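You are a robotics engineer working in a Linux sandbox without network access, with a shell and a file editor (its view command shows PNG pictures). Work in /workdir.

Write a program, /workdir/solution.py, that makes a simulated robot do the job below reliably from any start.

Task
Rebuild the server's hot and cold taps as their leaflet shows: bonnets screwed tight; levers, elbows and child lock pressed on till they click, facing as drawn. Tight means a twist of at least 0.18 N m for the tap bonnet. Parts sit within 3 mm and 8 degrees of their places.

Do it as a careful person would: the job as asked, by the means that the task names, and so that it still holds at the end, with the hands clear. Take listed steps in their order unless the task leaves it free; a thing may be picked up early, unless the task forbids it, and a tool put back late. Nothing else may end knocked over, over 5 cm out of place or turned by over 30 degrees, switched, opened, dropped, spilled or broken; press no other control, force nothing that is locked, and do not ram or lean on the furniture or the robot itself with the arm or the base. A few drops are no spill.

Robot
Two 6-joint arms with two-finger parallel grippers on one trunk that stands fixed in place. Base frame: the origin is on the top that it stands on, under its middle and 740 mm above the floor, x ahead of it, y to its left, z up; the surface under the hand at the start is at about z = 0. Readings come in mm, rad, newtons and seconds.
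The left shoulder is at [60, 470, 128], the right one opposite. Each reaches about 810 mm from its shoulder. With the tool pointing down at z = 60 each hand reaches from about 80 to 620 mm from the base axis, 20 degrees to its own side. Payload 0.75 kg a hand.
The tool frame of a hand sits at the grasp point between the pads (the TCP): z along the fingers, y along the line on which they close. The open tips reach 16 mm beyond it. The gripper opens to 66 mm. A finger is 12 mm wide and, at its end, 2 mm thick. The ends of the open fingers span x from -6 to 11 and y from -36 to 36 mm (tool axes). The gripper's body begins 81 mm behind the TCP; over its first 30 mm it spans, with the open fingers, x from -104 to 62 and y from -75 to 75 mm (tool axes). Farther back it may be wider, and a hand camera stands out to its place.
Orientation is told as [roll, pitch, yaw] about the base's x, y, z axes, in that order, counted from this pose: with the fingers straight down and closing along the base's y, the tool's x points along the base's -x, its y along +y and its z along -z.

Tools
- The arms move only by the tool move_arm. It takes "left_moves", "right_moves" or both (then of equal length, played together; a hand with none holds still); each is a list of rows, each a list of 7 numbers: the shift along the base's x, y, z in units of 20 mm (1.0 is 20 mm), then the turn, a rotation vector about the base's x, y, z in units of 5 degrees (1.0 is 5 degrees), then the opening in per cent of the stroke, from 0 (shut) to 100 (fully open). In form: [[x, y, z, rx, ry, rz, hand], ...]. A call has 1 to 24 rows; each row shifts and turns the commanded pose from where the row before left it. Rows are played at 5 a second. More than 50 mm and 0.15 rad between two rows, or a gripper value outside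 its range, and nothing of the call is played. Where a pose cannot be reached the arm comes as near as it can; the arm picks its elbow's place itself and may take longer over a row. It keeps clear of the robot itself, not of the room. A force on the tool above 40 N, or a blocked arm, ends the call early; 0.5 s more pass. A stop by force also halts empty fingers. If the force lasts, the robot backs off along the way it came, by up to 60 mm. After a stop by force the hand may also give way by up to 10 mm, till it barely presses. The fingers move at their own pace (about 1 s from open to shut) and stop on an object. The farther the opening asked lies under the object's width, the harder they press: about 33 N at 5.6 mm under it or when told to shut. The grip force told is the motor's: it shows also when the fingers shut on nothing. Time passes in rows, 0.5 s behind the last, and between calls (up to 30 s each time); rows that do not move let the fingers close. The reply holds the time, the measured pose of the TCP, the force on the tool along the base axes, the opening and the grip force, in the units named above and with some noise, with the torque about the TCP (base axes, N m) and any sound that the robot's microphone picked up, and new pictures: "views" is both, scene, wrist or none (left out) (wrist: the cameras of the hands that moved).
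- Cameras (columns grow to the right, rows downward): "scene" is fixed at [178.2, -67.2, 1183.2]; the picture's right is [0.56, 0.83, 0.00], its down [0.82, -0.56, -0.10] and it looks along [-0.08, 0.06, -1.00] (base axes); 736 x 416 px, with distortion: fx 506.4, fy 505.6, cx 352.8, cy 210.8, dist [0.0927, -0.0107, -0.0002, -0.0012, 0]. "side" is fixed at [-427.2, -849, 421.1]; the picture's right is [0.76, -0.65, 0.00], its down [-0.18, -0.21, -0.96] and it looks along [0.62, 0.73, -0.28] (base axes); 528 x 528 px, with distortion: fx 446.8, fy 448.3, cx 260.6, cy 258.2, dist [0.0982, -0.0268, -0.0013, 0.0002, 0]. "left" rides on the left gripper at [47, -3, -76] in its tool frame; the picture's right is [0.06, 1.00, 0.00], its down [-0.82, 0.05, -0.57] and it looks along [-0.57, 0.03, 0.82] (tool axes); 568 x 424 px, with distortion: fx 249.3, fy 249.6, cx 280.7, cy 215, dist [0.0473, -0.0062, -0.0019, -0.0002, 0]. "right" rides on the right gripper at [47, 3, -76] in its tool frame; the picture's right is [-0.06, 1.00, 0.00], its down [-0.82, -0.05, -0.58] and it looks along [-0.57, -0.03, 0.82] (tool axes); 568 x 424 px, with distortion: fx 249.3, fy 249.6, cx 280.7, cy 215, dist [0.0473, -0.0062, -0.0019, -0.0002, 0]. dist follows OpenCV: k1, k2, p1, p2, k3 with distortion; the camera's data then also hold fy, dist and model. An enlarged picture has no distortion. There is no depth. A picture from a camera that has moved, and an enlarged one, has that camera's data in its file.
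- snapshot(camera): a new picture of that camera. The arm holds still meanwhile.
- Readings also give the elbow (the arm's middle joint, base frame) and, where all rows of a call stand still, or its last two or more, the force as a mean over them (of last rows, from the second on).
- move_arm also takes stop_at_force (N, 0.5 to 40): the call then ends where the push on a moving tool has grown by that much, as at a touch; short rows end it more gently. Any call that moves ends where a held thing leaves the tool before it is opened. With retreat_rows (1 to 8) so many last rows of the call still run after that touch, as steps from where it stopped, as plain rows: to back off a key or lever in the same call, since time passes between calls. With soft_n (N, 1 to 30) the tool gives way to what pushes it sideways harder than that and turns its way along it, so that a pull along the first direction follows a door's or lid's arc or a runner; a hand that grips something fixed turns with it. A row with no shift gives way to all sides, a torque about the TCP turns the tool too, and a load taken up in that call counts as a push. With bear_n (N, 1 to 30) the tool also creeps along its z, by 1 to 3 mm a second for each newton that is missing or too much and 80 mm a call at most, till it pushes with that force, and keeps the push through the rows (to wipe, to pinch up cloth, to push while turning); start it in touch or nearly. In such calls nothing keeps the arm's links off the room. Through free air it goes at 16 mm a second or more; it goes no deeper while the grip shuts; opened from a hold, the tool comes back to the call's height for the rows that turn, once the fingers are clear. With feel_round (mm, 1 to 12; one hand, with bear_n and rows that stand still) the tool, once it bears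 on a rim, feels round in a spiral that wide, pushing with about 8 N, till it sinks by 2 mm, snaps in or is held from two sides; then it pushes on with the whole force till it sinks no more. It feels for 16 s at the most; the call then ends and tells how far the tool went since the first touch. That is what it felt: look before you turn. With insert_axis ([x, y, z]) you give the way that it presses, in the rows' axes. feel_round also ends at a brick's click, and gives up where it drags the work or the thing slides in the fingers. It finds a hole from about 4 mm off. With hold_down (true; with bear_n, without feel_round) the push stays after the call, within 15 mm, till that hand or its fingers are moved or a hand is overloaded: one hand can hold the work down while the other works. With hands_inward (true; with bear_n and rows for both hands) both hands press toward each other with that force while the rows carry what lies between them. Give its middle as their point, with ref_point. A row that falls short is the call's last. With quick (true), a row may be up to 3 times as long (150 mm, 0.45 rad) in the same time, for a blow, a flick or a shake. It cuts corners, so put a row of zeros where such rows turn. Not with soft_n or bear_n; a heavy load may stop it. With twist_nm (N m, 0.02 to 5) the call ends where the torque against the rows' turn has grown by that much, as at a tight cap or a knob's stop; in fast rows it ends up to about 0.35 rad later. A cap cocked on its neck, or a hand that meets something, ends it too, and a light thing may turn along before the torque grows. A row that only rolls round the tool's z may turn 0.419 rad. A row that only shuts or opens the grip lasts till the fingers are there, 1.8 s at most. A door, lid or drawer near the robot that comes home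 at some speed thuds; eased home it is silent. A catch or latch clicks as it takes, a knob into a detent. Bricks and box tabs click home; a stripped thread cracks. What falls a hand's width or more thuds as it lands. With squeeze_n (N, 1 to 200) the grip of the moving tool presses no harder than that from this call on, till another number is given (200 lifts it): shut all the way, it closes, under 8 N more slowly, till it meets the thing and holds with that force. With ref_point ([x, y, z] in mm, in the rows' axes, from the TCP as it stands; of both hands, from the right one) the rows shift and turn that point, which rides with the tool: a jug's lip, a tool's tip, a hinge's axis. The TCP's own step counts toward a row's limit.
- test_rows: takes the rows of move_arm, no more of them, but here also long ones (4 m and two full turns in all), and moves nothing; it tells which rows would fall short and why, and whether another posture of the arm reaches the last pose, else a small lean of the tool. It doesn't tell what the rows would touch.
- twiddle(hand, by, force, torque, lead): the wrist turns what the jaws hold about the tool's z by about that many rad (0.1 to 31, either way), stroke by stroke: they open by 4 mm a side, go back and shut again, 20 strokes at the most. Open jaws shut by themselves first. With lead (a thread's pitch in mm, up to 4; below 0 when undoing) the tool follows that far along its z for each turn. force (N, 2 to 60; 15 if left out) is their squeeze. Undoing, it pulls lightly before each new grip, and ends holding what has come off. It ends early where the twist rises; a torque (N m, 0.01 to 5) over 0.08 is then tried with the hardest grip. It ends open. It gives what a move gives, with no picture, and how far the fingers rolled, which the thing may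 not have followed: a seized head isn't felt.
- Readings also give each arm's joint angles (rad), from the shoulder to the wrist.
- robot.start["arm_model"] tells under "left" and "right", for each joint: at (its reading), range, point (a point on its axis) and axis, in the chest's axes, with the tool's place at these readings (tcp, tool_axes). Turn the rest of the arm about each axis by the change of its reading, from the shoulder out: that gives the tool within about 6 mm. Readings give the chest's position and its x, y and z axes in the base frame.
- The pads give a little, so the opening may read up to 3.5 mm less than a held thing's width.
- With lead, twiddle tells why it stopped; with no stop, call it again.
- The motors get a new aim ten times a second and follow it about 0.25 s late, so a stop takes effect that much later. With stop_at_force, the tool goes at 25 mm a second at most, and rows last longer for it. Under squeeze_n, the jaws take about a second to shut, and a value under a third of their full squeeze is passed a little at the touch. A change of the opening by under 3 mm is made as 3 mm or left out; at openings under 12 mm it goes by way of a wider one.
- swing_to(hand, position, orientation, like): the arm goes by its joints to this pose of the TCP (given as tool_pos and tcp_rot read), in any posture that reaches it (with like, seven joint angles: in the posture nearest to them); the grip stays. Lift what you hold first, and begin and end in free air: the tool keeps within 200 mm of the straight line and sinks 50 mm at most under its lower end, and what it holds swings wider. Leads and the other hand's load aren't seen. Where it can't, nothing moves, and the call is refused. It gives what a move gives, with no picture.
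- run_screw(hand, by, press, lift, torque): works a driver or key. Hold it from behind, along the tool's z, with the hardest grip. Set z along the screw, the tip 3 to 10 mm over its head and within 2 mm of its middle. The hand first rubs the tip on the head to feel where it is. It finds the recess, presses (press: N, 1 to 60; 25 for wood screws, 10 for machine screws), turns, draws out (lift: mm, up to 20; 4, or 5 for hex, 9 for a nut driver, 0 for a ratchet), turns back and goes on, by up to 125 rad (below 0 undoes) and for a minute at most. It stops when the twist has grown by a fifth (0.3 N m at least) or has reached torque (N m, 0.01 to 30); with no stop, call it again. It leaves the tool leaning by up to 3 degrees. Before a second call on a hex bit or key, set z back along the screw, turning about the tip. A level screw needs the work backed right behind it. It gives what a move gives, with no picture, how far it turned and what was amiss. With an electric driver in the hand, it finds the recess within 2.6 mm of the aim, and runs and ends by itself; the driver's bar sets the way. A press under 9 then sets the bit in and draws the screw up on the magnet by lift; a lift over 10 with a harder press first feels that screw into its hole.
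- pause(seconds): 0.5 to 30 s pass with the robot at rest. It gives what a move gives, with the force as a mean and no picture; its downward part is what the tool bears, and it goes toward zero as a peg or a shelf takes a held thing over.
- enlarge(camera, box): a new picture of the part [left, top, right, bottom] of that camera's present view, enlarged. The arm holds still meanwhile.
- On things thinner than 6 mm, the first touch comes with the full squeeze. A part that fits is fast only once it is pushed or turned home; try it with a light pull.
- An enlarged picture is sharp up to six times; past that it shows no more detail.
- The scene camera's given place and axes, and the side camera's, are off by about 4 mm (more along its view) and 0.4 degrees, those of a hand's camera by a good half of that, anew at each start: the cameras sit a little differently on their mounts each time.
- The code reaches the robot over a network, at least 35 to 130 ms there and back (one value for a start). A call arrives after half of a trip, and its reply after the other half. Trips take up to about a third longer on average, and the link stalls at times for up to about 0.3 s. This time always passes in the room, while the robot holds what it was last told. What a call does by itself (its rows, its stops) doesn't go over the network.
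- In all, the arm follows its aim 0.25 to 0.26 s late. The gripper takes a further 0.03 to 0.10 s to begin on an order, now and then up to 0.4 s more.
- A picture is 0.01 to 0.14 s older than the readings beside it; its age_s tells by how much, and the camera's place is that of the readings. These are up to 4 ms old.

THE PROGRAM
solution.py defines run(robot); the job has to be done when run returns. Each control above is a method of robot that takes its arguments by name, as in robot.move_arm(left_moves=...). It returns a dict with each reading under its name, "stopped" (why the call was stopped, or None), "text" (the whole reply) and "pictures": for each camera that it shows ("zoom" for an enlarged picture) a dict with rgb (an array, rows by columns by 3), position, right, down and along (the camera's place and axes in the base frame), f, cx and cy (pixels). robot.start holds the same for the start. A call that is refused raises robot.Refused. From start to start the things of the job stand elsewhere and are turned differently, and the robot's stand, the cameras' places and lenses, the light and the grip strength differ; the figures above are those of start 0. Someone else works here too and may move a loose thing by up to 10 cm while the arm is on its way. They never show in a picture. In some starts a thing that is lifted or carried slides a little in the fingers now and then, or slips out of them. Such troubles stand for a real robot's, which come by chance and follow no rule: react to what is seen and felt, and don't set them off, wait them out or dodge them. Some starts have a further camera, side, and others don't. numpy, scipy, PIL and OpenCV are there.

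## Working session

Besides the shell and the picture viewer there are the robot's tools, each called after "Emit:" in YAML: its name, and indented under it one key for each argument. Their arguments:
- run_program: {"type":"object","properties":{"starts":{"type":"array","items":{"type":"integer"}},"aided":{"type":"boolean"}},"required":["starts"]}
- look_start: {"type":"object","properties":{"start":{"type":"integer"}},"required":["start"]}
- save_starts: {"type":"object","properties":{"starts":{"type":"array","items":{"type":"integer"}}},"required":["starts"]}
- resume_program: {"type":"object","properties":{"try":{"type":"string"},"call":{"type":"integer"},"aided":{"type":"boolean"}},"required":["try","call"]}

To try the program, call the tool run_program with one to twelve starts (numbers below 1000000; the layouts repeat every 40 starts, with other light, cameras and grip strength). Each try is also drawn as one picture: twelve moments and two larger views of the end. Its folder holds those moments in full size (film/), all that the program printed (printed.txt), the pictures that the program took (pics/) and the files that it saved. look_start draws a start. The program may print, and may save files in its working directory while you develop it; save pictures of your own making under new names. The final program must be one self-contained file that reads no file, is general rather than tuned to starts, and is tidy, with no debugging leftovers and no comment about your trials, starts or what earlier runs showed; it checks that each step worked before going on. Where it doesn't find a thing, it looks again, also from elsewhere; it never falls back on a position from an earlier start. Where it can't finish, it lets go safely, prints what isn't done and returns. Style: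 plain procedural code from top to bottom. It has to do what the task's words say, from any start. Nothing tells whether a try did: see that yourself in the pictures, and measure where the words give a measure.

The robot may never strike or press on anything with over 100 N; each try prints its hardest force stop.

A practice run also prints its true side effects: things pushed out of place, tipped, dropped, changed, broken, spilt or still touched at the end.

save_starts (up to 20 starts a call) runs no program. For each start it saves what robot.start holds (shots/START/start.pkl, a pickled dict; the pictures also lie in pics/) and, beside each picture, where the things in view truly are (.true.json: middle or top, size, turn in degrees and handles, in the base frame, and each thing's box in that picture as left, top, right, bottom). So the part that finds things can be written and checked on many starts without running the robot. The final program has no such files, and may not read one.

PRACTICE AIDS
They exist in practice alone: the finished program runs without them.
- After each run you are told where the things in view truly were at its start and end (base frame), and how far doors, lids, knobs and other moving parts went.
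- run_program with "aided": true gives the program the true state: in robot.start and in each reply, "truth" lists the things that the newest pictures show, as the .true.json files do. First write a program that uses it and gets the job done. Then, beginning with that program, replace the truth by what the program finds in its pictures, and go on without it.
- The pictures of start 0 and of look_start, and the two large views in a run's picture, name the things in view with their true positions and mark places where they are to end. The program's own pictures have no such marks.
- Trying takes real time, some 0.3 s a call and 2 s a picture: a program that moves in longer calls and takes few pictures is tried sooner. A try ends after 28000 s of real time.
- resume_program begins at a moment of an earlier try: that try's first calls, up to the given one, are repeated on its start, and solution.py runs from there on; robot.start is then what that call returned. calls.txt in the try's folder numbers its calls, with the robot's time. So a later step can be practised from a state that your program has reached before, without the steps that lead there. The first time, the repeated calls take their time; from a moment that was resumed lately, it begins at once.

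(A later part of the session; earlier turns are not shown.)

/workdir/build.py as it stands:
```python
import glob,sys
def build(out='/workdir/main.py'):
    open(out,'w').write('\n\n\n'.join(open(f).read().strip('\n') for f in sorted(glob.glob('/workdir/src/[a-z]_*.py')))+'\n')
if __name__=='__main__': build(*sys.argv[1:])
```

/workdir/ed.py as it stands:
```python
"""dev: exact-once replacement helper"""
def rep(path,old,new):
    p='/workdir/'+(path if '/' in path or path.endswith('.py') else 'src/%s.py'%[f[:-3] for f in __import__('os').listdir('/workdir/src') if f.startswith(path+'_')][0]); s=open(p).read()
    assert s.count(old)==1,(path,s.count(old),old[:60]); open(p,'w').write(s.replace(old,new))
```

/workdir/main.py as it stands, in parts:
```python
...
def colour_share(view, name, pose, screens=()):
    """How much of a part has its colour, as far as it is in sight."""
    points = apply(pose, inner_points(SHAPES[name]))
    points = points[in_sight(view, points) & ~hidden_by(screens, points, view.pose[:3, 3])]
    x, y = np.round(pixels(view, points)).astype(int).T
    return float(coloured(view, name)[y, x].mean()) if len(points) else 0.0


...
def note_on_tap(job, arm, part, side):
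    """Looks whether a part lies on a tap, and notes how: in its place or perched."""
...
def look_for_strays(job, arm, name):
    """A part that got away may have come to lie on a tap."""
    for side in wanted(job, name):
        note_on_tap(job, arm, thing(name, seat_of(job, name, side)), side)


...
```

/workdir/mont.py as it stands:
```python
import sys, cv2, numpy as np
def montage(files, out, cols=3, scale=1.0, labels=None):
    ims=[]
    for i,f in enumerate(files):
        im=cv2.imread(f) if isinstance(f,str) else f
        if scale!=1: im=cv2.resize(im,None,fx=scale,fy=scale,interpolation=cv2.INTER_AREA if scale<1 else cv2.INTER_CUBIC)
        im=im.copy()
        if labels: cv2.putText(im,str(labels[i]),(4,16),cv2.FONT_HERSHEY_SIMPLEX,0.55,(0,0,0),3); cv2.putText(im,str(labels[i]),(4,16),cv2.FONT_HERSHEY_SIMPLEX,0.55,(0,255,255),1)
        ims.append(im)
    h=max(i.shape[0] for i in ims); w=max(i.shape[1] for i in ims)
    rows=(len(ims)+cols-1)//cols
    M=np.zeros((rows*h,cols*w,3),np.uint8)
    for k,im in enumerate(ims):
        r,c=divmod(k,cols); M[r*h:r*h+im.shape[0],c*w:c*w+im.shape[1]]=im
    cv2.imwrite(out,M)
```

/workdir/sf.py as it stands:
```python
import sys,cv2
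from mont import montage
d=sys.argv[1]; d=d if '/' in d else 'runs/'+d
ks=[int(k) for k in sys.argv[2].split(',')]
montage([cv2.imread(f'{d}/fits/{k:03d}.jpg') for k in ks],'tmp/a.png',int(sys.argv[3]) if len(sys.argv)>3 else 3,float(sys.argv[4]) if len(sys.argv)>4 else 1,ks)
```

Emit:
run_program:
  starts: [2012,2029,2030,2031,2032,2033,2034,2035,2036,2037,2038,2039]
  aided: true

```text
start 2012: the program ran to its end; ended at 1559 s after 972 calls; force stops 0; side effects: none; picture: runs/076_start2012/film.png
truly, at the start (base frame, mm): valve cup middle [370.0, 149.0, 10.0], turned -44.0 degrees; valve stem middle [475.0, 237.0, 26.0], turned -108.0 degrees; valve spring middle [270.0, 9.0, 12.0], turned 53.0 degrees; sealing ring middle [251.0, 315.0, 21.0], turned -69.0 degrees; valve cup middle [346.0, -154.0, 10.0], turned -13.0 degrees; valve stem middle [2.0, -215.0, 26.0], turned 23.0 degrees; valve spring middle [201.0, -371.0, 8.0], turned -116.0 degrees; sealing ring middle [261.0, -275.0, 21.0], turned -76.0 degrees; tap bonnet middle [69.0, 79.0, 12.0], turned 121.0 degrees; red tap lever middle [146.0, -69.0, 13.0], turned 152.0 degrees; inlet elbow middle [134.0, 63.0, 8.0], turned 100.0 degrees; tap bonnet middle [71.0, -70.0, 12.0], turned 107.0 degrees; blue tap lever middle [94.0, 319.0, 10.0], turned -156.0 degrees; inlet elbow middle [156.0, -228.0, 8.0], turned 51.0 degrees; child lock button middle [255.0, -362.0, 7.0], turned 48.0 degrees; tap leaflet middle [497.0, -117.0, 133.0], turned -96.0 degrees
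truly, at the end (base frame, mm): valve cup middle [242.0, 39.0, 60.0], turned -51.0 degrees; valve stem middle [242.0, 39.0, 82.0], turned -151.0 degrees; valve spring middle [242.0, 38.0, 81.0], turned 155.0 degrees; sealing ring middle [242.0, 38.0, 69.0], turned -84.0 degrees; valve cup middle [242.0, -58.0, 60.0], turned -5.0 degrees; valve stem middle [242.0, -58.0, 82.0], turned -18.0 degrees; valve spring middle [243.0, -58.0, 81.0], turned -94.0 degrees; sealing ring middle [241.0, -58.0, 69.0], turned -45.0 degrees; tap bonnet middle [242.0, -58.0, 83.0], turned 98.0 degrees; red tap lever middle [222.0, 38.0, 108.0], turned -90.0 degrees; inlet elbow middle [314.0, 38.0, 78.0], turned -91.0 degrees; tap bonnet middle [242.0, 38.0, 83.0], turned 107.0 degrees; blue tap lever middle [221.0, -58.0, 104.0], turned -90.0 degrees; inlet elbow middle [314.0, -58.0, 78.0], turned -90.0 degrees; child lock button middle [242.0, 38.0, 121.0], turned 94.0 degrees; tap parts block middle [268.0, 270.0, 10.0], turned -69.0 degrees
Both taps are rebuilt.

start 2029: the program ran to its end; ended at 1525 s after 956 calls; force stops 0; side effects: none; picture: runs/076_start2029/film.png
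truly, at the start (base frame, mm): valve cup middle [297.0, 280.0, 10.0], turned -84.0 degrees; valve stem middle [277.0, -129.0, 26.0], turned -148.0 degrees; valve spring middle [358.0, 146.0, 8.0], turned 99.0 degrees; sealing ring middle [226.0, 289.0, 21.0], turned -93.0 degrees; valve cup middle [191.0, -406.0, 10.0], turned -167.0 degrees; valve stem middle [277.0, -172.0, 26.0], turned -105.0 degrees; valve spring middle [206.0, -171.0, 8.0], turned -81.0 degrees; sealing ring middle [263.0, -334.0, 21.0], turned -106.0 degrees; tap bonnet middle [337.0, -10.0, 12.0], turned 58.0 degrees; red tap lever middle [130.0, -265.0, 13.0], turned 120.0 degrees; inlet elbow middle [14.0, 250.0, 8.0], turned 124.0 degrees; tap bonnet middle [353.0, -105.0, 12.0], turned -102.0 degrees; blue tap lever middle [27.0, 96.0, 10.0], turned -173.0 degrees; inlet elbow middle [50.0, -66.0, 8.0], turned 176.0 degrees; child lock button middle [-89.0, -215.0, 7.0], turned -162.0 degrees; tap leaflet middle [502.0, -67.0, 133.0], turned -86.0 degrees
truly, at the end (base frame, mm): valve cup middle [193.0, 38.0, 60.0], turned -142.0 degrees; valve stem middle [192.0, -58.0, 82.0], turned -162.0 degrees; valve spring middle [192.0, 38.0, 81.0], turned 83.0 degrees; sealing ring middle [192.0, 38.0, 69.0], turned -107.0 degrees; valve cup middle [192.0, -58.0, 60.0], turned -129.0 degrees; valve stem middle [192.0, 38.0, 82.0], turned -88.0 degrees; valve spring middle [192.0, -59.0, 81.0], turned -67.0 degrees; sealing ring middle [191.0, -58.0, 69.0], turned -59.0 degrees; tap bonnet middle [192.0, -58.0, 83.0], turned 60.0 degrees; red tap lever middle [172.0, 38.0, 108.0], turned -89.0 degrees; inlet elbow middle [264.0, 38.0, 78.0], turned -91.0 degrees; tap bonnet middle [192.0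, 38.0, 83.0], turned -72.0 degrees; blue tap lever middle [171.0, -58.0, 104.0], turned -90.0 degrees; inlet elbow middle [264.0, -58.0, 78.0], turned -89.0 degrees; child lock button middle [192.0, 38.0, 121.0], turned 153.0 degrees; tap parts block middle [277.0, -288.0, 10.0], turned -106.0 degrees
Both taps are rebuilt.

start 2030: the program ran to its end; ended at 1521 s after 978 calls; force stops 1, the hardest at 40 N; side effects: none; picture: runs/076_start2030/film.png
truly, at the start (base frame, mm): valve cup middle [366.0, 135.0, 10.0], turned -50.0 degrees; valve stem middle [96.0, 69.0, 26.0], turned 138.0 degrees; valve spring middle [215.0, 140.0, 8.0], turned 148.0 degrees; sealing ring middle [302.0, 297.0, 21.0], turned -74.0 degrees; valve cup middle [287.0, -237.0, 10.0], turned 84.0 degrees; valve stem middle [258.0, -288.0, 26.0], turned 74.0 degrees; valve spring middle [387.0, -89.0, 8.0], turned -12.0 degrees; sealing ring middle [398.0, -302.0, 21.0], turned -78.0 degrees; tap bonnet middle [165.0, 321.0, 12.0], turned 108.0 degrees; red tap lever middle [148.0, -133.0, 13.0], turned 98.0 degrees; inlet elbow middle [386.0, 68.0, 8.0], turned 88.0 degrees; tap bonnet middle [366.0, -9.0, 12.0], turned 132.0 degrees; blue tap lever middle [137.0, -35.0, 10.0], turned -157.0 degrees; inlet elbow middle [260.0, -173.0, 8.0], turned 46.0 degrees; child lock button middle [326.0, -373.0, 7.0], turned -27.0 degrees; tap parts block middle [315.0, 251.0, 10.0], turned -74.0 degrees
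truly, at the end (base frame, mm): valve cup middle [242.0, 38.0, 60.0], turned -55.0 degrees; valve stem middle [242.0, 38.0, 82.0], turned -153.0 degrees; valve spring middle [242.0, 40.0, 81.0], turned 139.0 degrees; sealing ring middle [242.0, 38.0, 69.0], turned -105.0 degrees; valve cup middle [242.0, -58.0, 60.0], turned 90.0 degrees; valve stem middle [242.0, -58.0, 82.0], turned 88.0 degrees; valve spring middle [243.0, -57.0, 81.0], turned -2.0 degrees; sealing ring middle [242.0, -58.0, 69.0], turned -31.0 degrees; tap bonnet middle [242.0, 38.0, 83.0], turned 108.0 degrees; red tap lever middle [222.0, 38.0, 108.0], turned -89.0 degrees; inlet elbow middle [314.0, 38.0, 78.0], turned -91.0 degrees; tap bonnet middle [242.0, -58.0, 83.0], turned 136.0 degrees; blue tap lever middle [221.0, -58.0, 104.0], turned -89.0 degrees; inlet elbow middle [314.0, -58.0, 78.0], turned -91.0 degrees; child lock button middle [242.0, 38.0, 121.0], turned 33.0 degrees; tap parts block middle [315.0, 251.0, 10.0], turned -74.0 degrees
Both taps are rebuilt.

start 2031: the program ran to its end; ended at 1553 s after 954 calls; force stops 0; side effects: none; picture: runs/076_start2031/film.png
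truly, at the start (base frame, mm): valve cup middle [238.0, -54.0, 10.0], turned 171.0 degrees; valve stem middle [436.0, 2.0, 26.0], turned -47.0 degrees; valve spring middle [437.0, 225.0, 8.0], turned 43.0 degrees; sealing ring middle [365.0, 302.0, 21.0], turned -91.0 degrees; valve cup middle [461.0, 106.0, 10.0], turned -14.0 degrees; valve stem middle [147.0, 56.0, 26.0], turned -76.0 degrees; valve spring middle [264.0, -329.0, 8.0], turned -138.0 degrees; sealing ring middle [364.0, -269.0, 21.0], turned -83.0 degrees; tap bonnet middle [162.0, 253.0, 12.0], turned 132.0 degrees; red tap lever middle [437.0, 61.0, 13.0], turned -84.0 degrees; inlet elbow middle [213.0, 334.0, 8.0], turned -98.0 degrees; tap bonnet middle [446.0, -113.0, 12.0], turned -48.0 degrees; blue tap lever middle [177.0, -11.0, 10.0], turned 175.0 degrees; inlet elbow middle [255.0, -167.0, 8.0], turned 147.0 degrees; child lock button middle [147.0, -156.0, 7.0], turned 54.0 degrees; tap parts block middle [358.0, -222.0, 10.0], turned -83.0 degrees
truly, at the end (base frame, mm): valve cup middle [292.0, -8.0, 60.0], turned 162.0 degrees; valve stem middle [292.0, 88.0, 82.0], turned -90.0 degrees; valve spring middle [291.0, 89.0, 81.0], turned 14.0 degrees; sealing ring middle [292.0, 88.0, 69.0], turned -104.0 degrees; valve cup middle [292.0, 88.0, 60.0], turned -42.0 degrees; valve stem middle [292.0, -7.0, 82.0], turned -60.0 degrees; valve spring middle [292.0, -6.0, 81.0], turned -90.0 degrees; sealing ring middle [292.0, -7.0, 69.0], turned -32.0 degrees; tap bonnet middle [292.0, 88.0, 83.0], turned 119.0 degrees; red tap lever middle [272.0, 87.0, 108.0], turned -89.0 degrees; inlet elbow middle [364.0, -8.0, 78.0], turned -88.0 degrees; tap bonnet middle [292.0, -8.0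, 83.0], turned -90.0 degrees; blue tap lever middle [271.0, -8.0, 104.0], turned -90.0 degrees; inlet elbow middle [364.0, 88.0, 78.0], turned -91.0 degrees; child lock button middle [292.0, 88.0, 121.0], turned 65.0 degrees; tap parts block middle [364.0, 254.0, 10.0], turned -91.0 degrees
Both taps are rebuilt.

start 2032: the program ran to its end; ended at 1428 s after 941 calls; force stops 0; side effects: none; picture: runs/076_start2032/film.png
truly, at the start (base frame, mm): valve cup middle [437.0, 230.0, 10.0], turned -59.0 degrees; valve stem middle [288.0, 25.0, 30.0], turned -41.0 degrees; valve spring middle [349.0, 192.0, 8.0], turned -78.0 degrees; sealing ring middle [374.0, 351.0, 21.0], turned -94.0 degrees; valve cup middle [447.0, 99.0, 10.0], turned -74.0 degrees; valve stem middle [478.0, -73.0, 26.0], turned 26.0 degrees; valve spring middle [347.0, -345.0, 8.0], turned -141.0 degrees; sealing ring middle [328.0, -275.0, 21.0], turned -80.0 degrees; tap bonnet middle [268.0, 388.0, 12.0], turned -115.0 degrees; red tap lever middle [288.0, -114.0, 13.0], turned -78.0 degrees; inlet elbow middle [115.0, 209.0, 8.0], turned -90.0 degrees; tap bonnet middle [446.0, -231.0, 12.0], turned 140.0 degrees; blue tap lever middle [135.0, 56.0, 10.0], turned 92.0 degrees; inlet elbow middle [460.0, 0.0, 8.0], turned 97.0 degrees; child lock button middle [189.0, 123.0, 7.0], turned -163.0 degrees; tap parts block middle [319.0, -228.0, 10.0], turned -80.0 degrees
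truly, at the end (base frame, mm): valve stem middle [292.0, 89.0, 82.0], turned -23.0 degrees; valve spring middle [291.0, 88.0, 81.0], turned -91.0 degrees; sealing ring middle [292.0, 89.0, 69.0], turned -121.0 degrees; valve cup middle [291.0, -8.0, 60.0], turned -91.0 degrees; valve stem middle [291.0, -8.0, 82.0], turned 41.0 degrees; valve spring middle [291.0, -9.0, 81.0], turned -110.0 degrees; sealing ring middle [291.0, -8.0, 69.0], turned -34.0 degrees; tap bonnet middle [292.0, 88.0, 83.0], turned 64.0 degrees; red tap lever middle [272.0, 88.0, 108.0], turned -90.0 degrees; inlet elbow middle [364.0, -8.0, 78.0], turned -90.0 degrees; tap bonnet middle [292.0, -8.0, 83.0], turned 155.0 degrees; blue tap lever middle [272.0, -7.0, 104.0], turned -92.0 degrees; inlet elbow middle [364.0, 88.0, 78.0], turned -90.0 degrees; child lock button middle [292.0, 88.0, 121.0], turned 180.0 degrees; tap parts block middle [371.0, 304.0, 10.0], turned -94.0 degrees; tap parts block middle [319.0, -228.0, 10.0], turned -80.0 degrees
Both taps are rebuilt.

start 2033: the program ran to its end; ended at 1531 s after 973 calls; force stops 0; side effects: none; picture: runs/076_start2033/film.png
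truly, at the start (base frame, mm): valve cup middle [380.0, 318.0, 10.0], turned 172.0 degrees; valve stem middle [205.0, -87.0, 26.0], turned -54.0 degrees; valve spring middle [121.0, 244.0, 8.0], turned 113.0 degrees; sealing ring middle [374.0, 200.0, 21.0], turned -94.0 degrees; valve cup middle [100.0, -39.0, 10.0], turned 24.0 degrees; valve stem middle [248.0, -205.0, 26.0], turned 4.0 degrees; valve spring middle [431.0, -161.0, 8.0], turned 136.0 degrees; sealing ring middle [416.0, -335.0, 21.0], turned -65.0 degrees; tap bonnet middle [425.0, -43.0, 12.0], turned -126.0 degrees; red tap lever middle [95.0, -302.0, 13.0], turned 63.0 degrees; inlet elbow middle [235.0, 132.0, 8.0], turned 96.0 degrees; tap bonnet middle [175.0, 45.0, 12.0], turned -147.0 degrees; blue tap lever middle [212.0, 216.0, 10.0], turned -52.0 degrees; inlet elbow middle [187.0, -157.0, 8.0], turned 75.0 degrees; child lock button middle [244.0, -321.0, 7.0], turned -56.0 degrees; tap parts block middle [371.0, 152.0, 10.0], turned -94.0 degrees
truly, at the end (base frame, mm): valve cup middle [292.0, -12.0, 60.0], turned 150.0 degrees; valve stem middle [292.0, -12.0, 82.0], turned -75.0 degrees; valve spring middle [292.0, -12.0, 81.0], turned 141.0 degrees; sealing ring middle [293.0, -12.0, 69.0], turned -86.0 degrees; valve cup middle [292.0, -108.0, 60.0], turned -41.0 degrees; valve stem middle [292.0, -108.0, 82.0], turned 6.0 degrees; valve spring middle [292.0, -107.0, 81.0], turned 137.0 degrees; sealing ring middle [292.0, -108.0, 69.0], turned 10.0 degrees; tap bonnet middle [292.0, -12.0, 83.0], turned -139.0 degrees; red tap lever middle [272.0, -12.0, 108.0], turned -91.0 degrees; inlet elbow middle [364.0, -12.0, 78.0], turned -89.0 degrees; tap bonnet middle [292.0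, -108.0, 83.0], turned -176.0 degrees; blue tap lever middle [271.0, -108.0, 104.0], turned -90.0 degrees; inlet elbow middle [364.0, -108.0, 78.0], turned -91.0 degrees; child lock button middle [292.0, -12.0, 121.0], turned -46.0 degrees; tap parts block middle [396.0, -291.0, 10.0], turned -65.0 degrees
Both taps are rebuilt.

start 2034: the program ran to its end; ended at 1482 s after 954 calls; force stops 0; side effects: none; picture: runs/076_start2034/film.png
truly, at the start (base frame, mm): valve cup middle [170.0, 39.0, 10.0], turned 102.0 degrees; valve stem middle [125.0, -44.0, 26.0], turned 81.0 degrees; valve spring middle [323.0, -58.0, 12.0], turned -79.0 degrees; sealing ring middle [384.0, 187.0, 21.0], turned -64.0 degrees; valve cup middle [241.0, -88.0, 10.0], turned 119.0 degrees; valve stem middle [196.0, -477.0, 26.0], turned 148.0 degrees; valve spring middle [415.0, -45.0, 8.0], turned -34.0 degrees; sealing ring middle [329.0, -330.0, 21.0], turned -99.0 degrees; tap bonnet middle [209.0, 187.0, 12.0], turned -104.0 degrees; red tap lever middle [441.0, -165.0, 13.0], turned 56.0 degrees; inlet elbow middle [161.0, -90.0, 8.0], turned 147.0 degrees; tap bonnet middle [470.0, -47.0, 12.0], turned 78.0 degrees; blue tap lever middle [379.0, 271.0, 10.0], turned -99.0 degrees; inlet elbow middle [337.0, -458.0, 8.0], turned 103.0 degrees; child lock button middle [175.0, -266.0, 7.0], turned 155.0 degrees; tap parts block middle [336.0, -282.0, 10.0], turned -99.0 degrees
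truly, at the end (base frame, mm): valve cup middle [292.0, -108.0, 60.0], turned 82.0 degrees; valve stem middle [292.0, -12.0, 82.0], turned 56.0 degrees; valve spring middle [290.0, -108.0, 81.0], turned -104.0 degrees; sealing ring middle [292.0, -13.0, 69.0], turned -61.0 degrees; valve cup middle [292.0, -12.0, 60.0], turned 98.0 degrees; valve stem middle [291.0, -108.0, 82.0], turned -171.0 degrees; valve spring middle [293.0, -12.0, 81.0], turned 68.0 degrees; sealing ring middle [292.0, -108.0, 69.0], turned -68.0 degrees; tap bonnet middle [292.0, -12.0, 83.0], turned -124.0 degrees; red tap lever middle [272.0, -12.0, 108.0], turned -89.0 degrees; inlet elbow middle [364.0, -108.0, 78.0], turned -92.0 degrees; tap bonnet middle [292.0, -108.0, 83.0], turned 93.0 degrees; blue tap lever middle [271.0, -108.0, 104.0], turned -89.0 degrees; inlet elbow middle [364.0, -12.0, 78.0], turned -87.0 degrees; child lock button middle [292.0, -12.0, 121.0], turned 159.0 degrees; tap parts block middle [336.0, -282.0, 10.0], turned -99.0 degrees
Both taps are rebuilt.

start 2035: the program ran to its end; ended at 1414 s after 899 calls; force stops 0; side effects: none; picture: runs/076_start2035/film.png
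truly, at the start (base frame, mm): valve cup middle [444.0, 57.0, 10.0], turned -58.0 degrees; valve stem middle [464.0, 2.0, 26.0], turned -176.0 degrees; valve spring middle [315.0, 9.0, 12.0], turned 77.0 degrees; sealing ring middle [376.0, 206.0, 21.0], turned -101.0 degrees; valve cup middle [349.0, -427.0, 10.0], turned -164.0 degrees; valve stem middle [152.0, -250.0, 26.0], turned 168.0 degrees; valve spring middle [314.0, -238.0, 8.0], turned -174.0 degrees; sealing ring middle [257.0, -374.0, 21.0], turned -78.0 degrees; tap bonnet middle [225.0, 202.0, 12.0], turned 155.0 degrees; red tap lever middle [428.0, -218.0, 13.0], turned -109.0 degrees; inlet elbow middle [192.0, 28.0, 8.0], turned -27.0 degrees; tap bonnet middle [17.0, -315.0, 12.0], turned -122.0 degrees; blue tap lever middle [180.0, 328.0, 10.0], turned 14.0 degrees; inlet elbow middle [179.0, -90.0, 8.0], turned 150.0 degrees; child lock button middle [85.0, -315.0, 7.0], turned 156.0 degrees; tap parts block middle [366.0, 159.0, 10.0], turned -101.0 degrees
truly, at the end (base frame, mm): valve cup middle [292.0, -12.0, 60.0], turned -80.0 degrees; valve stem middle [292.0, -12.0, 82.0], turned 167.0 degrees; valve spring middle [292.0, -11.0, 81.0], turned 98.0 degrees; sealing ring middle [292.0, -11.0, 69.0], turned -118.0 degrees; valve cup middle [291.0, -108.0, 60.0], turned -114.0 degrees; valve stem middle [291.0, -108.0, 82.0], turned 163.0 degrees; valve spring middle [290.0, -108.0, 81.0], turned -176.0 degrees; sealing ring middle [291.0, -108.0, 69.0], turned -46.0 degrees; tap bonnet middle [292.0, -12.0, 83.0], turned 140.0 degrees; red tap lever middle [271.0, -12.0, 108.0], turned -89.0 degrees; inlet elbow middle [364.0, -108.0, 78.0], turned -88.0 degrees; tap bonnet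 middle [292.0, -108.0, 83.0], turned -167.0 degrees; blue tap lever middle [271.0, -108.0, 104.0], turned -91.0 degrees; inlet elbow middle [364.0, -12.0, 78.0], turned -89.0 degrees; child lock button middle [292.0, -12.0, 121.0], turned 157.0 degrees; tap parts block middle [247.0, -327.0, 10.0], turned -78.0 degrees
Both taps are rebuilt.

start 2036: the program ran to its end; ended at 1466 s after 951 calls; force stops 0; side effects: none; picture: runs/076_start2036/film.png
truly, at the start (base frame, mm): valve cup middle [274.0, 206.0, 10.0], turned 77.0 degrees; valve stem middle [431.0, 317.0, 26.0], turned -19.0 degrees; valve spring middle [157.0, 365.0, 8.0], turned 152.0 degrees; sealing ring middle [353.0, 298.0, 21.0], turned -83.0 degrees; valve cup middle [448.0, 52.0, 10.0], turned 144.0 degrees; valve stem middle [418.0, -111.0, 26.0], turned 177.0 degrees; valve spring middle [189.0, -281.0, 8.0], turned 96.0 degrees; sealing ring middle [310.0, -259.0, 21.0], turned -89.0 degrees; tap bonnet middle [333.0, 384.0, 12.0], turned -69.0 degrees; red tap lever middle [442.0, -26.0, 13.0], turned 57.0 degrees; inlet elbow middle [45.0, 270.0, 8.0], turned 174.0 degrees; tap bonnet middle [219.0, 111.0, 12.0], turned 149.0 degrees; blue tap lever middle [436.0, 112.0, 10.0], turned -127.0 degrees; inlet elbow middle [60.0, -151.0, 8.0], turned 176.0 degrees; child lock button middle [313.0, -364.0, 7.0], turned 81.0 degrees; tap parts block middle [358.0, 251.0, 10.0], turned -83.0 degrees
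truly, at the end (base frame, mm): valve cup middle [292.0, -8.0, 60.0], turned 49.0 degrees; valve stem middle [292.0, 88.0, 82.0], turned -69.0 degrees; sealing ring middle [292.0, 88.0, 69.0], turned -110.0 degrees; valve cup middle [292.0, 88.0, 60.0], turned 121.0 degrees; valve stem middle [292.0, -7.0, 82.0], turned -168.0 degrees; valve spring middle [291.0, -7.0, 81.0], turned 91.0 degrees; sealing ring middle [291.0, -8.0, 69.0], turned -73.0 degrees; tap bonnet middle [292.0, -8.0, 83.0], turned -166.0 degrees; red tap lever middle [272.0, 88.0, 108.0], turned -89.0 degrees; inlet elbow middle [364.0, 88.0, 78.0], turned -90.0 degrees; tap bonnet middle [292.0, 88.0, 83.0], turned 135.0 degrees; blue tap lever middle [272.0, -9.0, 104.0], turned -89.0 degrees; inlet elbow middle [364.0, -8.0, 78.0], turned -91.0 degrees; child lock button middle [292.0, 88.0, 121.0], turned 135.0 degrees; tap parts block middle [359.0, 251.0, 10.0], turned -83.0 degrees; tap parts block middle [310.0, -211.0, 10.0], turned -89.0 degrees
Both taps are rebuilt.

start 2037: the program ran to its end; ended at 1609 s after 991 calls; force stops 0; side effects: none; picture: runs/076_start2037/film.png
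truly, at the start (base frame, mm): valve cup middle [255.0, -264.0, 10.0], turned 55.0 degrees; valve stem middle [153.0, -10.0, 26.0], turned 113.0 degrees; valve spring middle [135.0, 278.0, 8.0], turned 158.0 degrees; sealing ring middle [413.0, 243.0, 21.0], turned -73.0 degrees; valve cup middle [215.0, -308.0, 10.0], turned -175.0 degrees; valve stem middle [240.0, -405.0, 26.0], turned -160.0 degrees; valve spring middle [208.0, -243.0, 8.0], turned 138.0 degrees; sealing ring middle [406.0, -326.0, 21.0], turned -73.0 degrees; tap bonnet middle [432.0, 32.0, 12.0], turned 83.0 degrees; red tap lever middle [147.0, -61.0, 13.0], turned -115.0 degrees; inlet elbow middle [224.0, 95.0, 8.0], turned -160.0 degrees; tap bonnet middle [130.0, -206.0, 12.0], turned 60.0 degrees; blue tap lever middle [205.0, 189.0, 10.0], turned -102.0 degrees; inlet elbow middle [155.0, -312.0, 8.0], turned 61.0 degrees; child lock button middle [196.0, -466.0, 7.0], turned 11.0 degrees; tap parts block middle [427.0, 197.0, 10.0], turned -73.0 degrees
truly, at the end (base frame, mm): valve cup middle [291.0, -108.0, 60.0], turned 72.0 degrees; valve stem middle [292.0, -12.0, 82.0], turned 96.0 degrees; valve spring middle [291.0, -12.0, 81.0], turned 152.0 degrees; sealing ring middle [292.0, -12.0, 69.0], turned -101.0 degrees; valve cup middle [292.0, -12.0, 60.0], turned -147.0 degrees; valve stem middle [291.0, -108.0, 82.0], turned -111.0 degrees; valve spring middle [291.0, -108.0, 81.0], turned 102.0 degrees; sealing ring middle [292.0, -108.0, 69.0], turned -28.0 degrees; tap bonnet middle [292.0, -12.0, 83.0], turned -4.0 degrees; red tap lever middle [272.0, -13.0, 108.0], turned -88.0 degrees; inlet elbow middle [364.0, -12.0, 78.0], turned -90.0 degrees; tap bonnet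 middle [292.0, -108.0, 83.0], turned -3.0 degrees; blue tap lever middle [271.0, -109.0, 104.0], turned -88.0 degrees; inlet elbow middle [364.0, -108.0, 78.0], turned -90.0 degrees; child lock button middle [292.0, -12.0, 121.0], turned 26.0 degrees; tap parts block middle [392.0, -280.0, 10.0], turned -73.0 degrees
Both taps are rebuilt.

start 2038: the program ran to its end; ended at 1624 s after 997 calls; force stops 0; side effects: none; picture: runs/076_start2038/film.png
truly, at the start (base frame, mm): valve cup middle [503.0, 333.0, 10.0], turned -112.0 degrees; valve stem middle [503.0, -127.0, 26.0], turned 47.0 degrees; valve spring middle [384.0, 328.0, 8.0], turned -60.0 degrees; sealing ring middle [406.0, 259.0, 21.0], turned -98.0 degrees; valve cup middle [445.0, -154.0, 10.0], turned -7.0 degrees; valve stem middle [292.0, -241.0, 26.0], turned -10.0 degrees; valve spring middle [229.0, -360.0, 8.0], turned -137.0 degrees; sealing ring middle [360.0, -332.0, 21.0], turned -116.0 degrees; tap bonnet middle [511.0, 44.0, 12.0], turned -113.0 degrees; red tap lever middle [117.0, -187.0, 13.0], turned -77.0 degrees; inlet elbow middle [304.0, 296.0, 8.0], turned 111.0 degrees; tap bonnet middle [249.0, 79.0, 12.0], turned 134.0 degrees; blue tap lever middle [188.0, 181.0, 10.0], turned -166.0 degrees; inlet elbow middle [205.0, 4.0, 8.0], turned 83.0 degrees; child lock button middle [467.0, -327.0, 7.0], turned 18.0 degrees; tap parts block middle [399.0, 212.0, 10.0], turned -98.0 degrees
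truly, at the end (base frame, mm): valve cup middle [342.0, 38.0, 60.0], turned -170.0 degrees; valve stem middle [342.0, 38.0, 82.0], turned 61.0 degrees; valve spring middle [342.0, 37.0, 81.0], turned -90.0 degrees; sealing ring middle [343.0, 38.0, 69.0], turned -117.0 degrees; valve stem middle [342.0, -58.0, 82.0], turned 9.0 degrees; valve spring middle [342.0, -59.0, 81.0], turned -100.0 degrees; sealing ring middle [341.0, -57.0, 69.0], turned -89.0 degrees; tap bonnet middle [342.0, 38.0, 83.0], turned -151.0 degrees; red tap lever middle [322.0, 39.0, 108.0], turned -92.0 degrees; inlet elbow middle [414.0, 38.0, 78.0], turned -90.0 degrees; tap bonnet middle [342.0, -58.0, 83.0], turned 120.0 degrees; blue tap lever middle [322.0, -58.0, 104.0], turned -89.0 degrees; inlet elbow middle [414.0, -58.0, 78.0], turned -90.0 degrees; child lock button middle [342.0, 38.0, 122.0], turned 74.0 degrees; tap parts block middle [381.0, -288.0, 10.0], turned -116.0 degrees; tap parts block middle [399.0, 212.0, 10.0], turned -98.0 degrees
Both taps are rebuilt.

start 2039: the program ran to its end; ended at 1605 s after 1044 calls; force stops 0; side effects: none; picture: runs/076_start2039/film.png
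truly, at the start (base frame, mm): valve cup middle [60.0, 181.0, 10.0], turned -175.0 degrees; valve stem middle [222.0, 376.0, 26.0], turned -100.0 degrees; valve spring middle [135.0, 141.0, 8.0], turned -179.0 degrees; sealing ring middle [285.0, 312.0, 21.0], turned -78.0 degrees; valve cup middle [286.0, -124.0, 10.0], turned -8.0 degrees; valve stem middle [381.0, 38.0, 30.0], turned -131.0 degrees; valve spring middle [243.0, -121.0, 8.0], turned -97.0 degrees; sealing ring middle [365.0, -243.0, 21.0], turned -90.0 degrees; tap bonnet middle [402.0, 251.0, 12.0], turned -177.0 degrees; red tap lever middle [455.0, -328.0, 13.0], turned 130.0 degrees; inlet elbow middle [453.0, 402.0, 8.0], turned -174.0 degrees; tap bonnet middle [101.0, -286.0, 12.0], turned 102.0 degrees; blue tap lever middle [119.0, 42.0, 10.0], turned 41.0 degrees; inlet elbow middle [245.0, 58.0, 10.0], turned -170.0 degrees; child lock button middle [212.0, 3.0, 7.0], turned 170.0 degrees; tap parts block middle [295.0, 265.0, 10.0], turned -78.0 degrees
truly, at the end (base frame, mm): valve cup middle [292.0, 88.0, 60.0], turned -146.0 degrees; valve stem middle [292.0, -8.0, 82.0], turned -132.0 degrees; valve spring middle [292.0, 89.0, 81.0], turned -154.0 degrees; sealing ring middle [292.0, 89.0, 69.0], turned -90.0 degrees; valve cup middle [292.0, -8.0, 60.0], turned -5.0 degrees; valve stem middle [292.0, 88.0, 82.0], turned 168.0 degrees; valve spring middle [291.0, -7.0, 81.0], turned -96.0 degrees; sealing ring middle [292.0, -8.0, 69.0], turned -45.0 degrees; tap bonnet middle [292.0, 88.0, 83.0], turned 64.0 degrees; red tap lever middle [272.0, 88.0, 108.0], turned -92.0 degrees; inlet elbow middle [364.0, 88.0, 78.0], turned -90.0 degrees; tap bonnet middle [292.0,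 -8.0, 83.0], turned 85.0 degrees; blue tap lever middle [271.0, -8.0, 104.0], turned -90.0 degrees; inlet elbow middle [364.0, -8.0, 78.0], turned -92.0 degrees; child lock button middle [292.0, 88.0, 121.0], turned 109.0 degrees; tap parts block middle [295.0, 264.0, 10.0], turned -78.0 degrees
Both taps are rebuilt.
```

```bash
cd /workdir && cp good_075.py solution.py && python an.py 076 130
```

```text
076_start2012 1559.3 #972 END cpu 253
  cup #56 look False q0.07 col0.00 d [0,0,0] pic3
  cup #57 MOVE FAILED
  cup #102 INSPECT cup -1 False q1.00 col0.00 [0,0,0] tilt0 turn0 pic12 TRUE [242,38] z[50,70] yaw-50 tilt0
  cup #118 SEARCHED ['cup'] missing [] ['cup[333,-255,10] q0.82']
  stem #184 HOOKED True [219,-12,12] TRUE [219,-10] z[4,20] yaw50 tilt0
076_start2029 1525.3 #956 END cpu 244
  cup #67 look False q0.05 col0.00 d [0,0,0] pic2
  cup #68 MOVE FAILED
  cup #105 INSPECT cup 1 False q1.00 col0.00 [0,-0,0] tilt0 turn0 pic11 TRUE [192,-58] z[50,70] yaw-130 tilt0
  cup #124 SEARCHED ['cup'] missing [] ['cup[280,364,10] q0.83']
  stem #193 look False q0.25 col0.38 d [0,0,0] pic27
  stem #194 MOVE FAILED
076_start2030 1521.2 #978 END cpu 269
  elbow #701 <move_arm> {'bear_n': 6,'feel_round': 4,'insert_axis': [0,0,-1]} the left tool went since the first touch: [0.1,-0.1,-7.3] | 
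  red le #846 INSPECT red lever 1 True q0.89 col1.00 [0.2,0.3,1.6] tilt5 turn6 pic131 TRUE [221,36] z[92,124] yaw-84 tilt6
076_start2031 1553.4 #954 END cpu 261
  cup #87 look False q0.12 col0.00 d [0,0,0] pic9
  cup #88 MOVE FAILED
  cup #105 INSPECT cup -1 False q1.00 col0.00 [0,-0,0] tilt0 turn0 pic11 TRUE [292,88] z[50,70] yaw-42 tilt0
  cup #119 SEARCHED ['cup'] missing [] ['cup[147,-61,10] q0.81']
  red le #819 INSPECT red lever 1 True q0.89 col0.99 [0.3,0.1,0.6] tilt5 turn8 pic127 TRUE [271,85] z[92,124] yaw-81 tilt6
076_start2032 1428.3 #941 END cpu 227
  spring #187 look False q0.07 col0.00 d [0,0,0] pic33
  spring #188 MOVE FAILED
  spring #233 INSPECT spring 1 False q1.00 col0.85 [0,0,0] tilt0 turn0 pic42 TRUE [291,-9] z[73,89] yaw-110 tilt0
  spring #252 SEARCHED ['spring'] missing [] ['spring[444,147,7] q0.78']
076_start2033 1531.3 #973 END cpu 246
  cup #115 held q0.81 w16.8 d [-0.3,-0,-0.8] [0,9,0] pic14
  ring #294 INSPECT ring 1 True q0.84 col1.00 [0.3,0.6,11.4] tilt30 turn-1 pic56 TRUE [293,-11] z[64,95] yaw-83 tilt31
  elbow #783 settle failed [1.4,4.4] [1,0.7,1,-0.1,1.4,1] [-4.6,-10.7,-2.7]
076_start2034 1482.0 #954 END cpu 271
  stem #148 HOOKED True [273,-59,11] TRUE [269,-59] z[4,20] yaw-85 tilt0
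  spring #237 INSPECT spring -1 False q1.00 col0.75 [0,0,0] tilt0 turn0 pic45 TRUE [269,-59] z[4,20] yaw-85 tilt0
  spring #258 SEARCHED ['spring'] missing [] ['spring[274,-59,11] q0.70n']
  red le #823 INSPECT red lever 1 True q0.83 col1.00 [0.1,0.5,0.7] tilt5 turn12 pic131 TRUE [271,-17] z[92,124] yaw-78 tilt6
  blue l #885 INSPECT blue lever -1 True q0.94 col1.00 [0.2,-0.3,1.6] tilt6 turn-45 pic140 TRUE [277,-93] z[92,117] yaw-135 tilt6
076_start2035 1414.3 #899 END cpu 208
  stem #162 HOOKED True [278,45,11] TRUE [278,45] z[4,20] yaw79 tilt0
  blue l #834 held q0.90 w21.0 d [-0,0.1,0.4] [0,-5,0] pic134
076_start2036 1465.6 #951 END cpu 251
  spring #227 held q0.80 w12.5 d [2.6,0.1,-2.8] [0,0,0] pic41
  ring #273 INSPECT ring -1 True q0.83 col1.00 [0.1,-0,10.7] tilt22 turn-1 pic52 TRUE [293,-7] z[68,91] yaw-73 tilt23
  elbow #739 held q0.85 w30.8 d [-1.4,0.1,3.2] [-2,0,1] pic111
  red le #817 INSPECT red lever 1 True q0.83 col1.00 [0.1,0.3,1.7] tilt6 turn50 pic126 TRUE [278,72] z[91,124] yaw-40 tilt6
076_start2037 1609.3 #991 END cpu 233
  spring #167 look False q0.03 col0.00 d [0,0,0] pic32
  spring #168 MOVE FAILED
  spring #219 held q0.58 w13.2 d [0,-0.1,4.8] [0,30,0] pic43
  ring #325 INSPECT ring 1 True q0.71 col1.00 [-0.2,-0.1,10.4] tilt21 turn1 pic67 TRUE [292,-11] z[69,90] yaw-102 tilt20
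  elbow #626 held q0.66 w31.9 d [0,0.2,1] [0,5,1] pic100
  red le #832 INSPECT red lever 1 True q0.84 col1.00 [0.6,-0.3,1.1] tilt6 turn-12 pic141 TRUE [271,-7] z[92,124] yaw-103 tilt6
  red le #847 INSPECT red lever 1 True q0.85 col1.00 [0.1,0.5,0.7] tilt5 turn4 pic142 TRUE [271,-14] z[92,124] yaw-86 tilt6
  blue l #908 INSPECT blue lever -1 True q0.92 col1.00 [0.3,-0.5,1.7] tilt6 turn-44 pic151 TRUE [277,-93] z[92,117] yaw-135 tilt6
076_start2038 1624.0 #997 END cpu 277
  bonnet #469 look False q0.13 col0.00 d [0,0,0] pic74
  bonnet #470 MOVE FAILED
  bonnet #479 INSPECT bonnet 1 True q0.68 col0.73 [-13.5,-12,16.5] tilt58 turn0 pic76 TRUE [342,-58] z[71,94] yaw120 tilt0
  bonnet #485 look False q0.24 col0.55 d [0,0,0] pic77
  bonnet #486 MOVE FAILED
  bonnet #495 INSPECT bonnet 1 False q1.00 col0.46 [0,0,0] tilt0 turn0 pic80 TRUE [342,-58] z[71,94] yaw120 tilt0
  bonnet #511 SEARCHED ['bonnet'] missing [] ['bonnet[523,116,11] q0.89']
  red le #850 stopped in row 6 (right hand): the held thing left the tool [cmd=meas]
  red le #851 NOT HELD q0.25 w0.0 d [0,0,-0] [0,0,0] pic129 TRUE [148,-180] z[0,26] yaw-128 tilt0
  red le #851 PUT BACK red lever
  red le #856 MOVE FAILED
076_start2039 1605.4 #1044 END cpu 212
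  cup #167 held q0.76 w17.7 d [0.2,-0.1,-0.6] [0,-9,0] pic8
  ring #419 INSPECT ring -1 True q0.86 col1.00 [-0.4,-0.1,8.5] tilt13 turn0 pic60 TRUE [292,-8] z[70,86] yaw-46 tilt13
  elbow #784 held q0.89 w24.3 d [-1,0.1,2.4] [0,-8,0] pic101
  red le #901 INSPECT red lever 1 True q0.60 col0.97 [-0,0.4,1.6] tilt2 turn-89 pic122 TRUE [292,109] z[92,124] yaw180 tilt6
```

```bash
cd /workdir && for r in 2032 2036 2038; do echo $r; grep -E 'INSPECT (cup|spring) -?1 True' runs/076_start$r/out.txt | sed 's/us q.*TRUE/TRUE/' | cut -c1-150; done; ./py sf.py 073_start1098 84,85,88,89 4 0.7; cp tmp/a.png tmp/b.png; ./py sf.py 076_start2038 76,77,80 3 0.7
```

```text
2032
 138.2 #86   INSPECT cup 1 True q0.82 col0.89 [-0.1, -0.0, 1.2] tilt0 turn0 TRUE [292, 87] z[50, 70] yaw-89 tilt0
 170.9 #115   INSPECT cup -1 True q0.77 col0.92 [0.0, 0.2, -2.3] tilt0 turn0 TRUE [292, -8] z[50, 70] yaw-91 tilt0
 326.5 #219   INSPECT spring -1 True q0.80 col0.85 [-1.0, -0.8, 1.5] tilt0 turn0 TRUE [291, -9] z[73, 89] yaw-110 tilt0
 431.0 #285   INSPECT spring 1 True q0.78 col0.96 [-1.0, 1.2, 1.5] tilt0 turn0 TRUE [291, 89] z[73, 89] yaw-94 tilt0
2036
 131.4 #79   INSPECT cup -1 True q0.80 col0.89 [-0.2, -0.1, 1.3] tilt0 turn0 TRUE [292, -8] z[50, 70] yaw47 tilt0
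 167.0 #108   INSPECT cup 1 True q0.78 col0.92 [-0.5, -0.2, 0.8] tilt0 turn0 TRUE [292, 88] z[50, 70] yaw122 tilt0
 306.4 #209   INSPECT spring -1 True q0.87 col0.77 [-0.8, 0.6, 1.5] tilt0 turn0 TRUE [291, -7] z[73, 89] yaw91 tilt0
 351.5 #242   INSPECT spring 1 True q0.86 col0.94 [-1.2, 0.2, 1.6] tilt0 turn0 TRUE [291, 88] z[73, 89] yaw148 tilt0
2038
 140.5 #78   INSPECT cup 1 True q0.70 col0.92 [0.0, 0.0, 1.0] tilt0 turn0 TRUE [342, 38] z[50, 70] yaw-168 tilt0
 185.9 #109   INSPECT cup -1 True q0.81 col0.96 [-0.2, -0.0, 0.5] tilt0 turn0 TRUE [342, -58] z[50, 70] yaw15 tilt0
 325.9 #212   INSPECT spring 1 True q0.83 col0.67 [0.0, -1.1, 1.3] tilt0 turn0 TRUE [342, 37] z[73, 89] yaw-88 tilt0
 373.3 #246   INSPECT spring -1 True q0.85 col0.67 [0.1, -0.7, 1.5] tilt0 turn0 TRUE [342, -58] z[73, 89] yaw-100 tilt0
```

View /workdir/tmp/b.png

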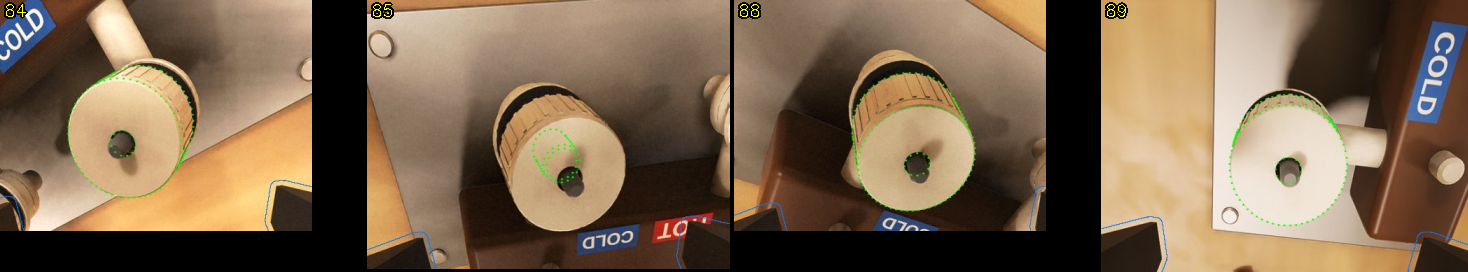

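```bash
cd /workdir && cat > tmp/e.py <<'EOF'
from ed import rep
rep('k','''    if colour_share(view, part.kind, found.pose, screens) < 0.4:
        found.quality -= 0.28
''','''    mirrors = part.kind == "bonnet" and found.quality > 0.7
    if colour_share(view, part.kind, found.pose, screens) < 0.4 and not mirrors:
        found.quality -= 0.28
''')
rep('l','''    """Notes a part that was left on a tap. If it is gone, spring and stem may have gone with it:
    they count as lost where the part under them is seen."""
    if note_on_tap(job, arm, part, side) or part.kind not in ("spring", "ring", "bonnet"):
        return
''','''    """Notes a part that was left on a tap, if need be with the other hand's camera. If it is gone,
    spring and stem may have gone with it: they count as lost where the part under them is seen."""
    arms = sorted(job.arms, key=lambda other: other is not arm)
    seen = any(note_on_tap(job, each, part, side) for each in arms)
    if seen or part.kind not in ("spring", "ring", "bonnet"):
        return
''')
rep('l','''            look_for_strays(job, job.arms[searches[name] % 2], name)
''','''            if name in job.dropped:
                look_for_strays(job, job.arms[searches[name] % 2], name)
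''')
EOF
./py tmp/e.py && python build.py && awk 'length>100 {print FILENAME": "FNR": "length}' main.py; grep -n 'job.dropped' main.py
```

```text
1305:    if usual and name == "blue lever" and name in job.dropped and shows_bore(view, part):
1317:    return KINDS[name].rests[:None if name in job.dropped else KINDS[name].usual]
1823:    job.dropped.update(missing(job, names))
1971:    job.dropped.add(part.kind)
2075:    job.dropped.add(part.kind)
2426:        job.dropped.add(part.kind)
2451:        job.dropped.add(other.kind)
2503:                job.dropped.add(name)
2506:            if name in job.dropped:
```

```bash
cd /workdir && cmp solution.py good_075.py && echo same && diff good_075.py main.py; wc -l main.py; cat sol.sh
```

```text
same
2193c2193,2194
<     if colour_share(view, part.kind, found.pose, screens) < 0.4:
---
>     mirrors = part.kind == "bonnet" and found.quality > 0.7
>     if colour_share(view, part.kind, found.pose, screens) < 0.4 and not mirrors:
2438,2440c2439,2443
<     """Notes a part that was left on a tap. If it is gone, spring and stem may have gone with it:
<     they count as lost where the part under them is seen."""
<     if note_on_tap(job, arm, part, side) or part.kind not in ("spring", "ring", "bonnet"):
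---
>     """Notes a part that was left on a tap, if need be with the other hand's camera. If it is gone,
>     spring and stem may have gone with it: they count as lost where the part under them is seen."""
>     arms = sorted(job.arms, key=lambda other: other is not arm)
>     seen = any(note_on_tap(job, each, part, side) for each in arms)
>     if seen or part.kind not in ("spring", "ring", "bonnet"):
2503c2506,2507
<             look_for_strays(job, job.arms[searches[name] % 2], name)
---
>             if name in job.dropped:
>                 look_for_strays(job, job.arms[searches[name] % 2], name)
2560 main.py
#!/bin/bash
printf "import sys; sys.path.insert(0,'/workdir')\nimport devrun\ndef run(robot): devrun.run(robot,$1,$2)\n" > /workdir/solution.py
```

```bash
cd /workdir && cp main.py cand_077.py && cp main.py solution.py && python -c "import ast;ast.parse(open('solution.py').read())" && grep -n "open(\|truth\|pickle\|imwrite\|\.save(" solution.py | head
```

```text
(no output)
```

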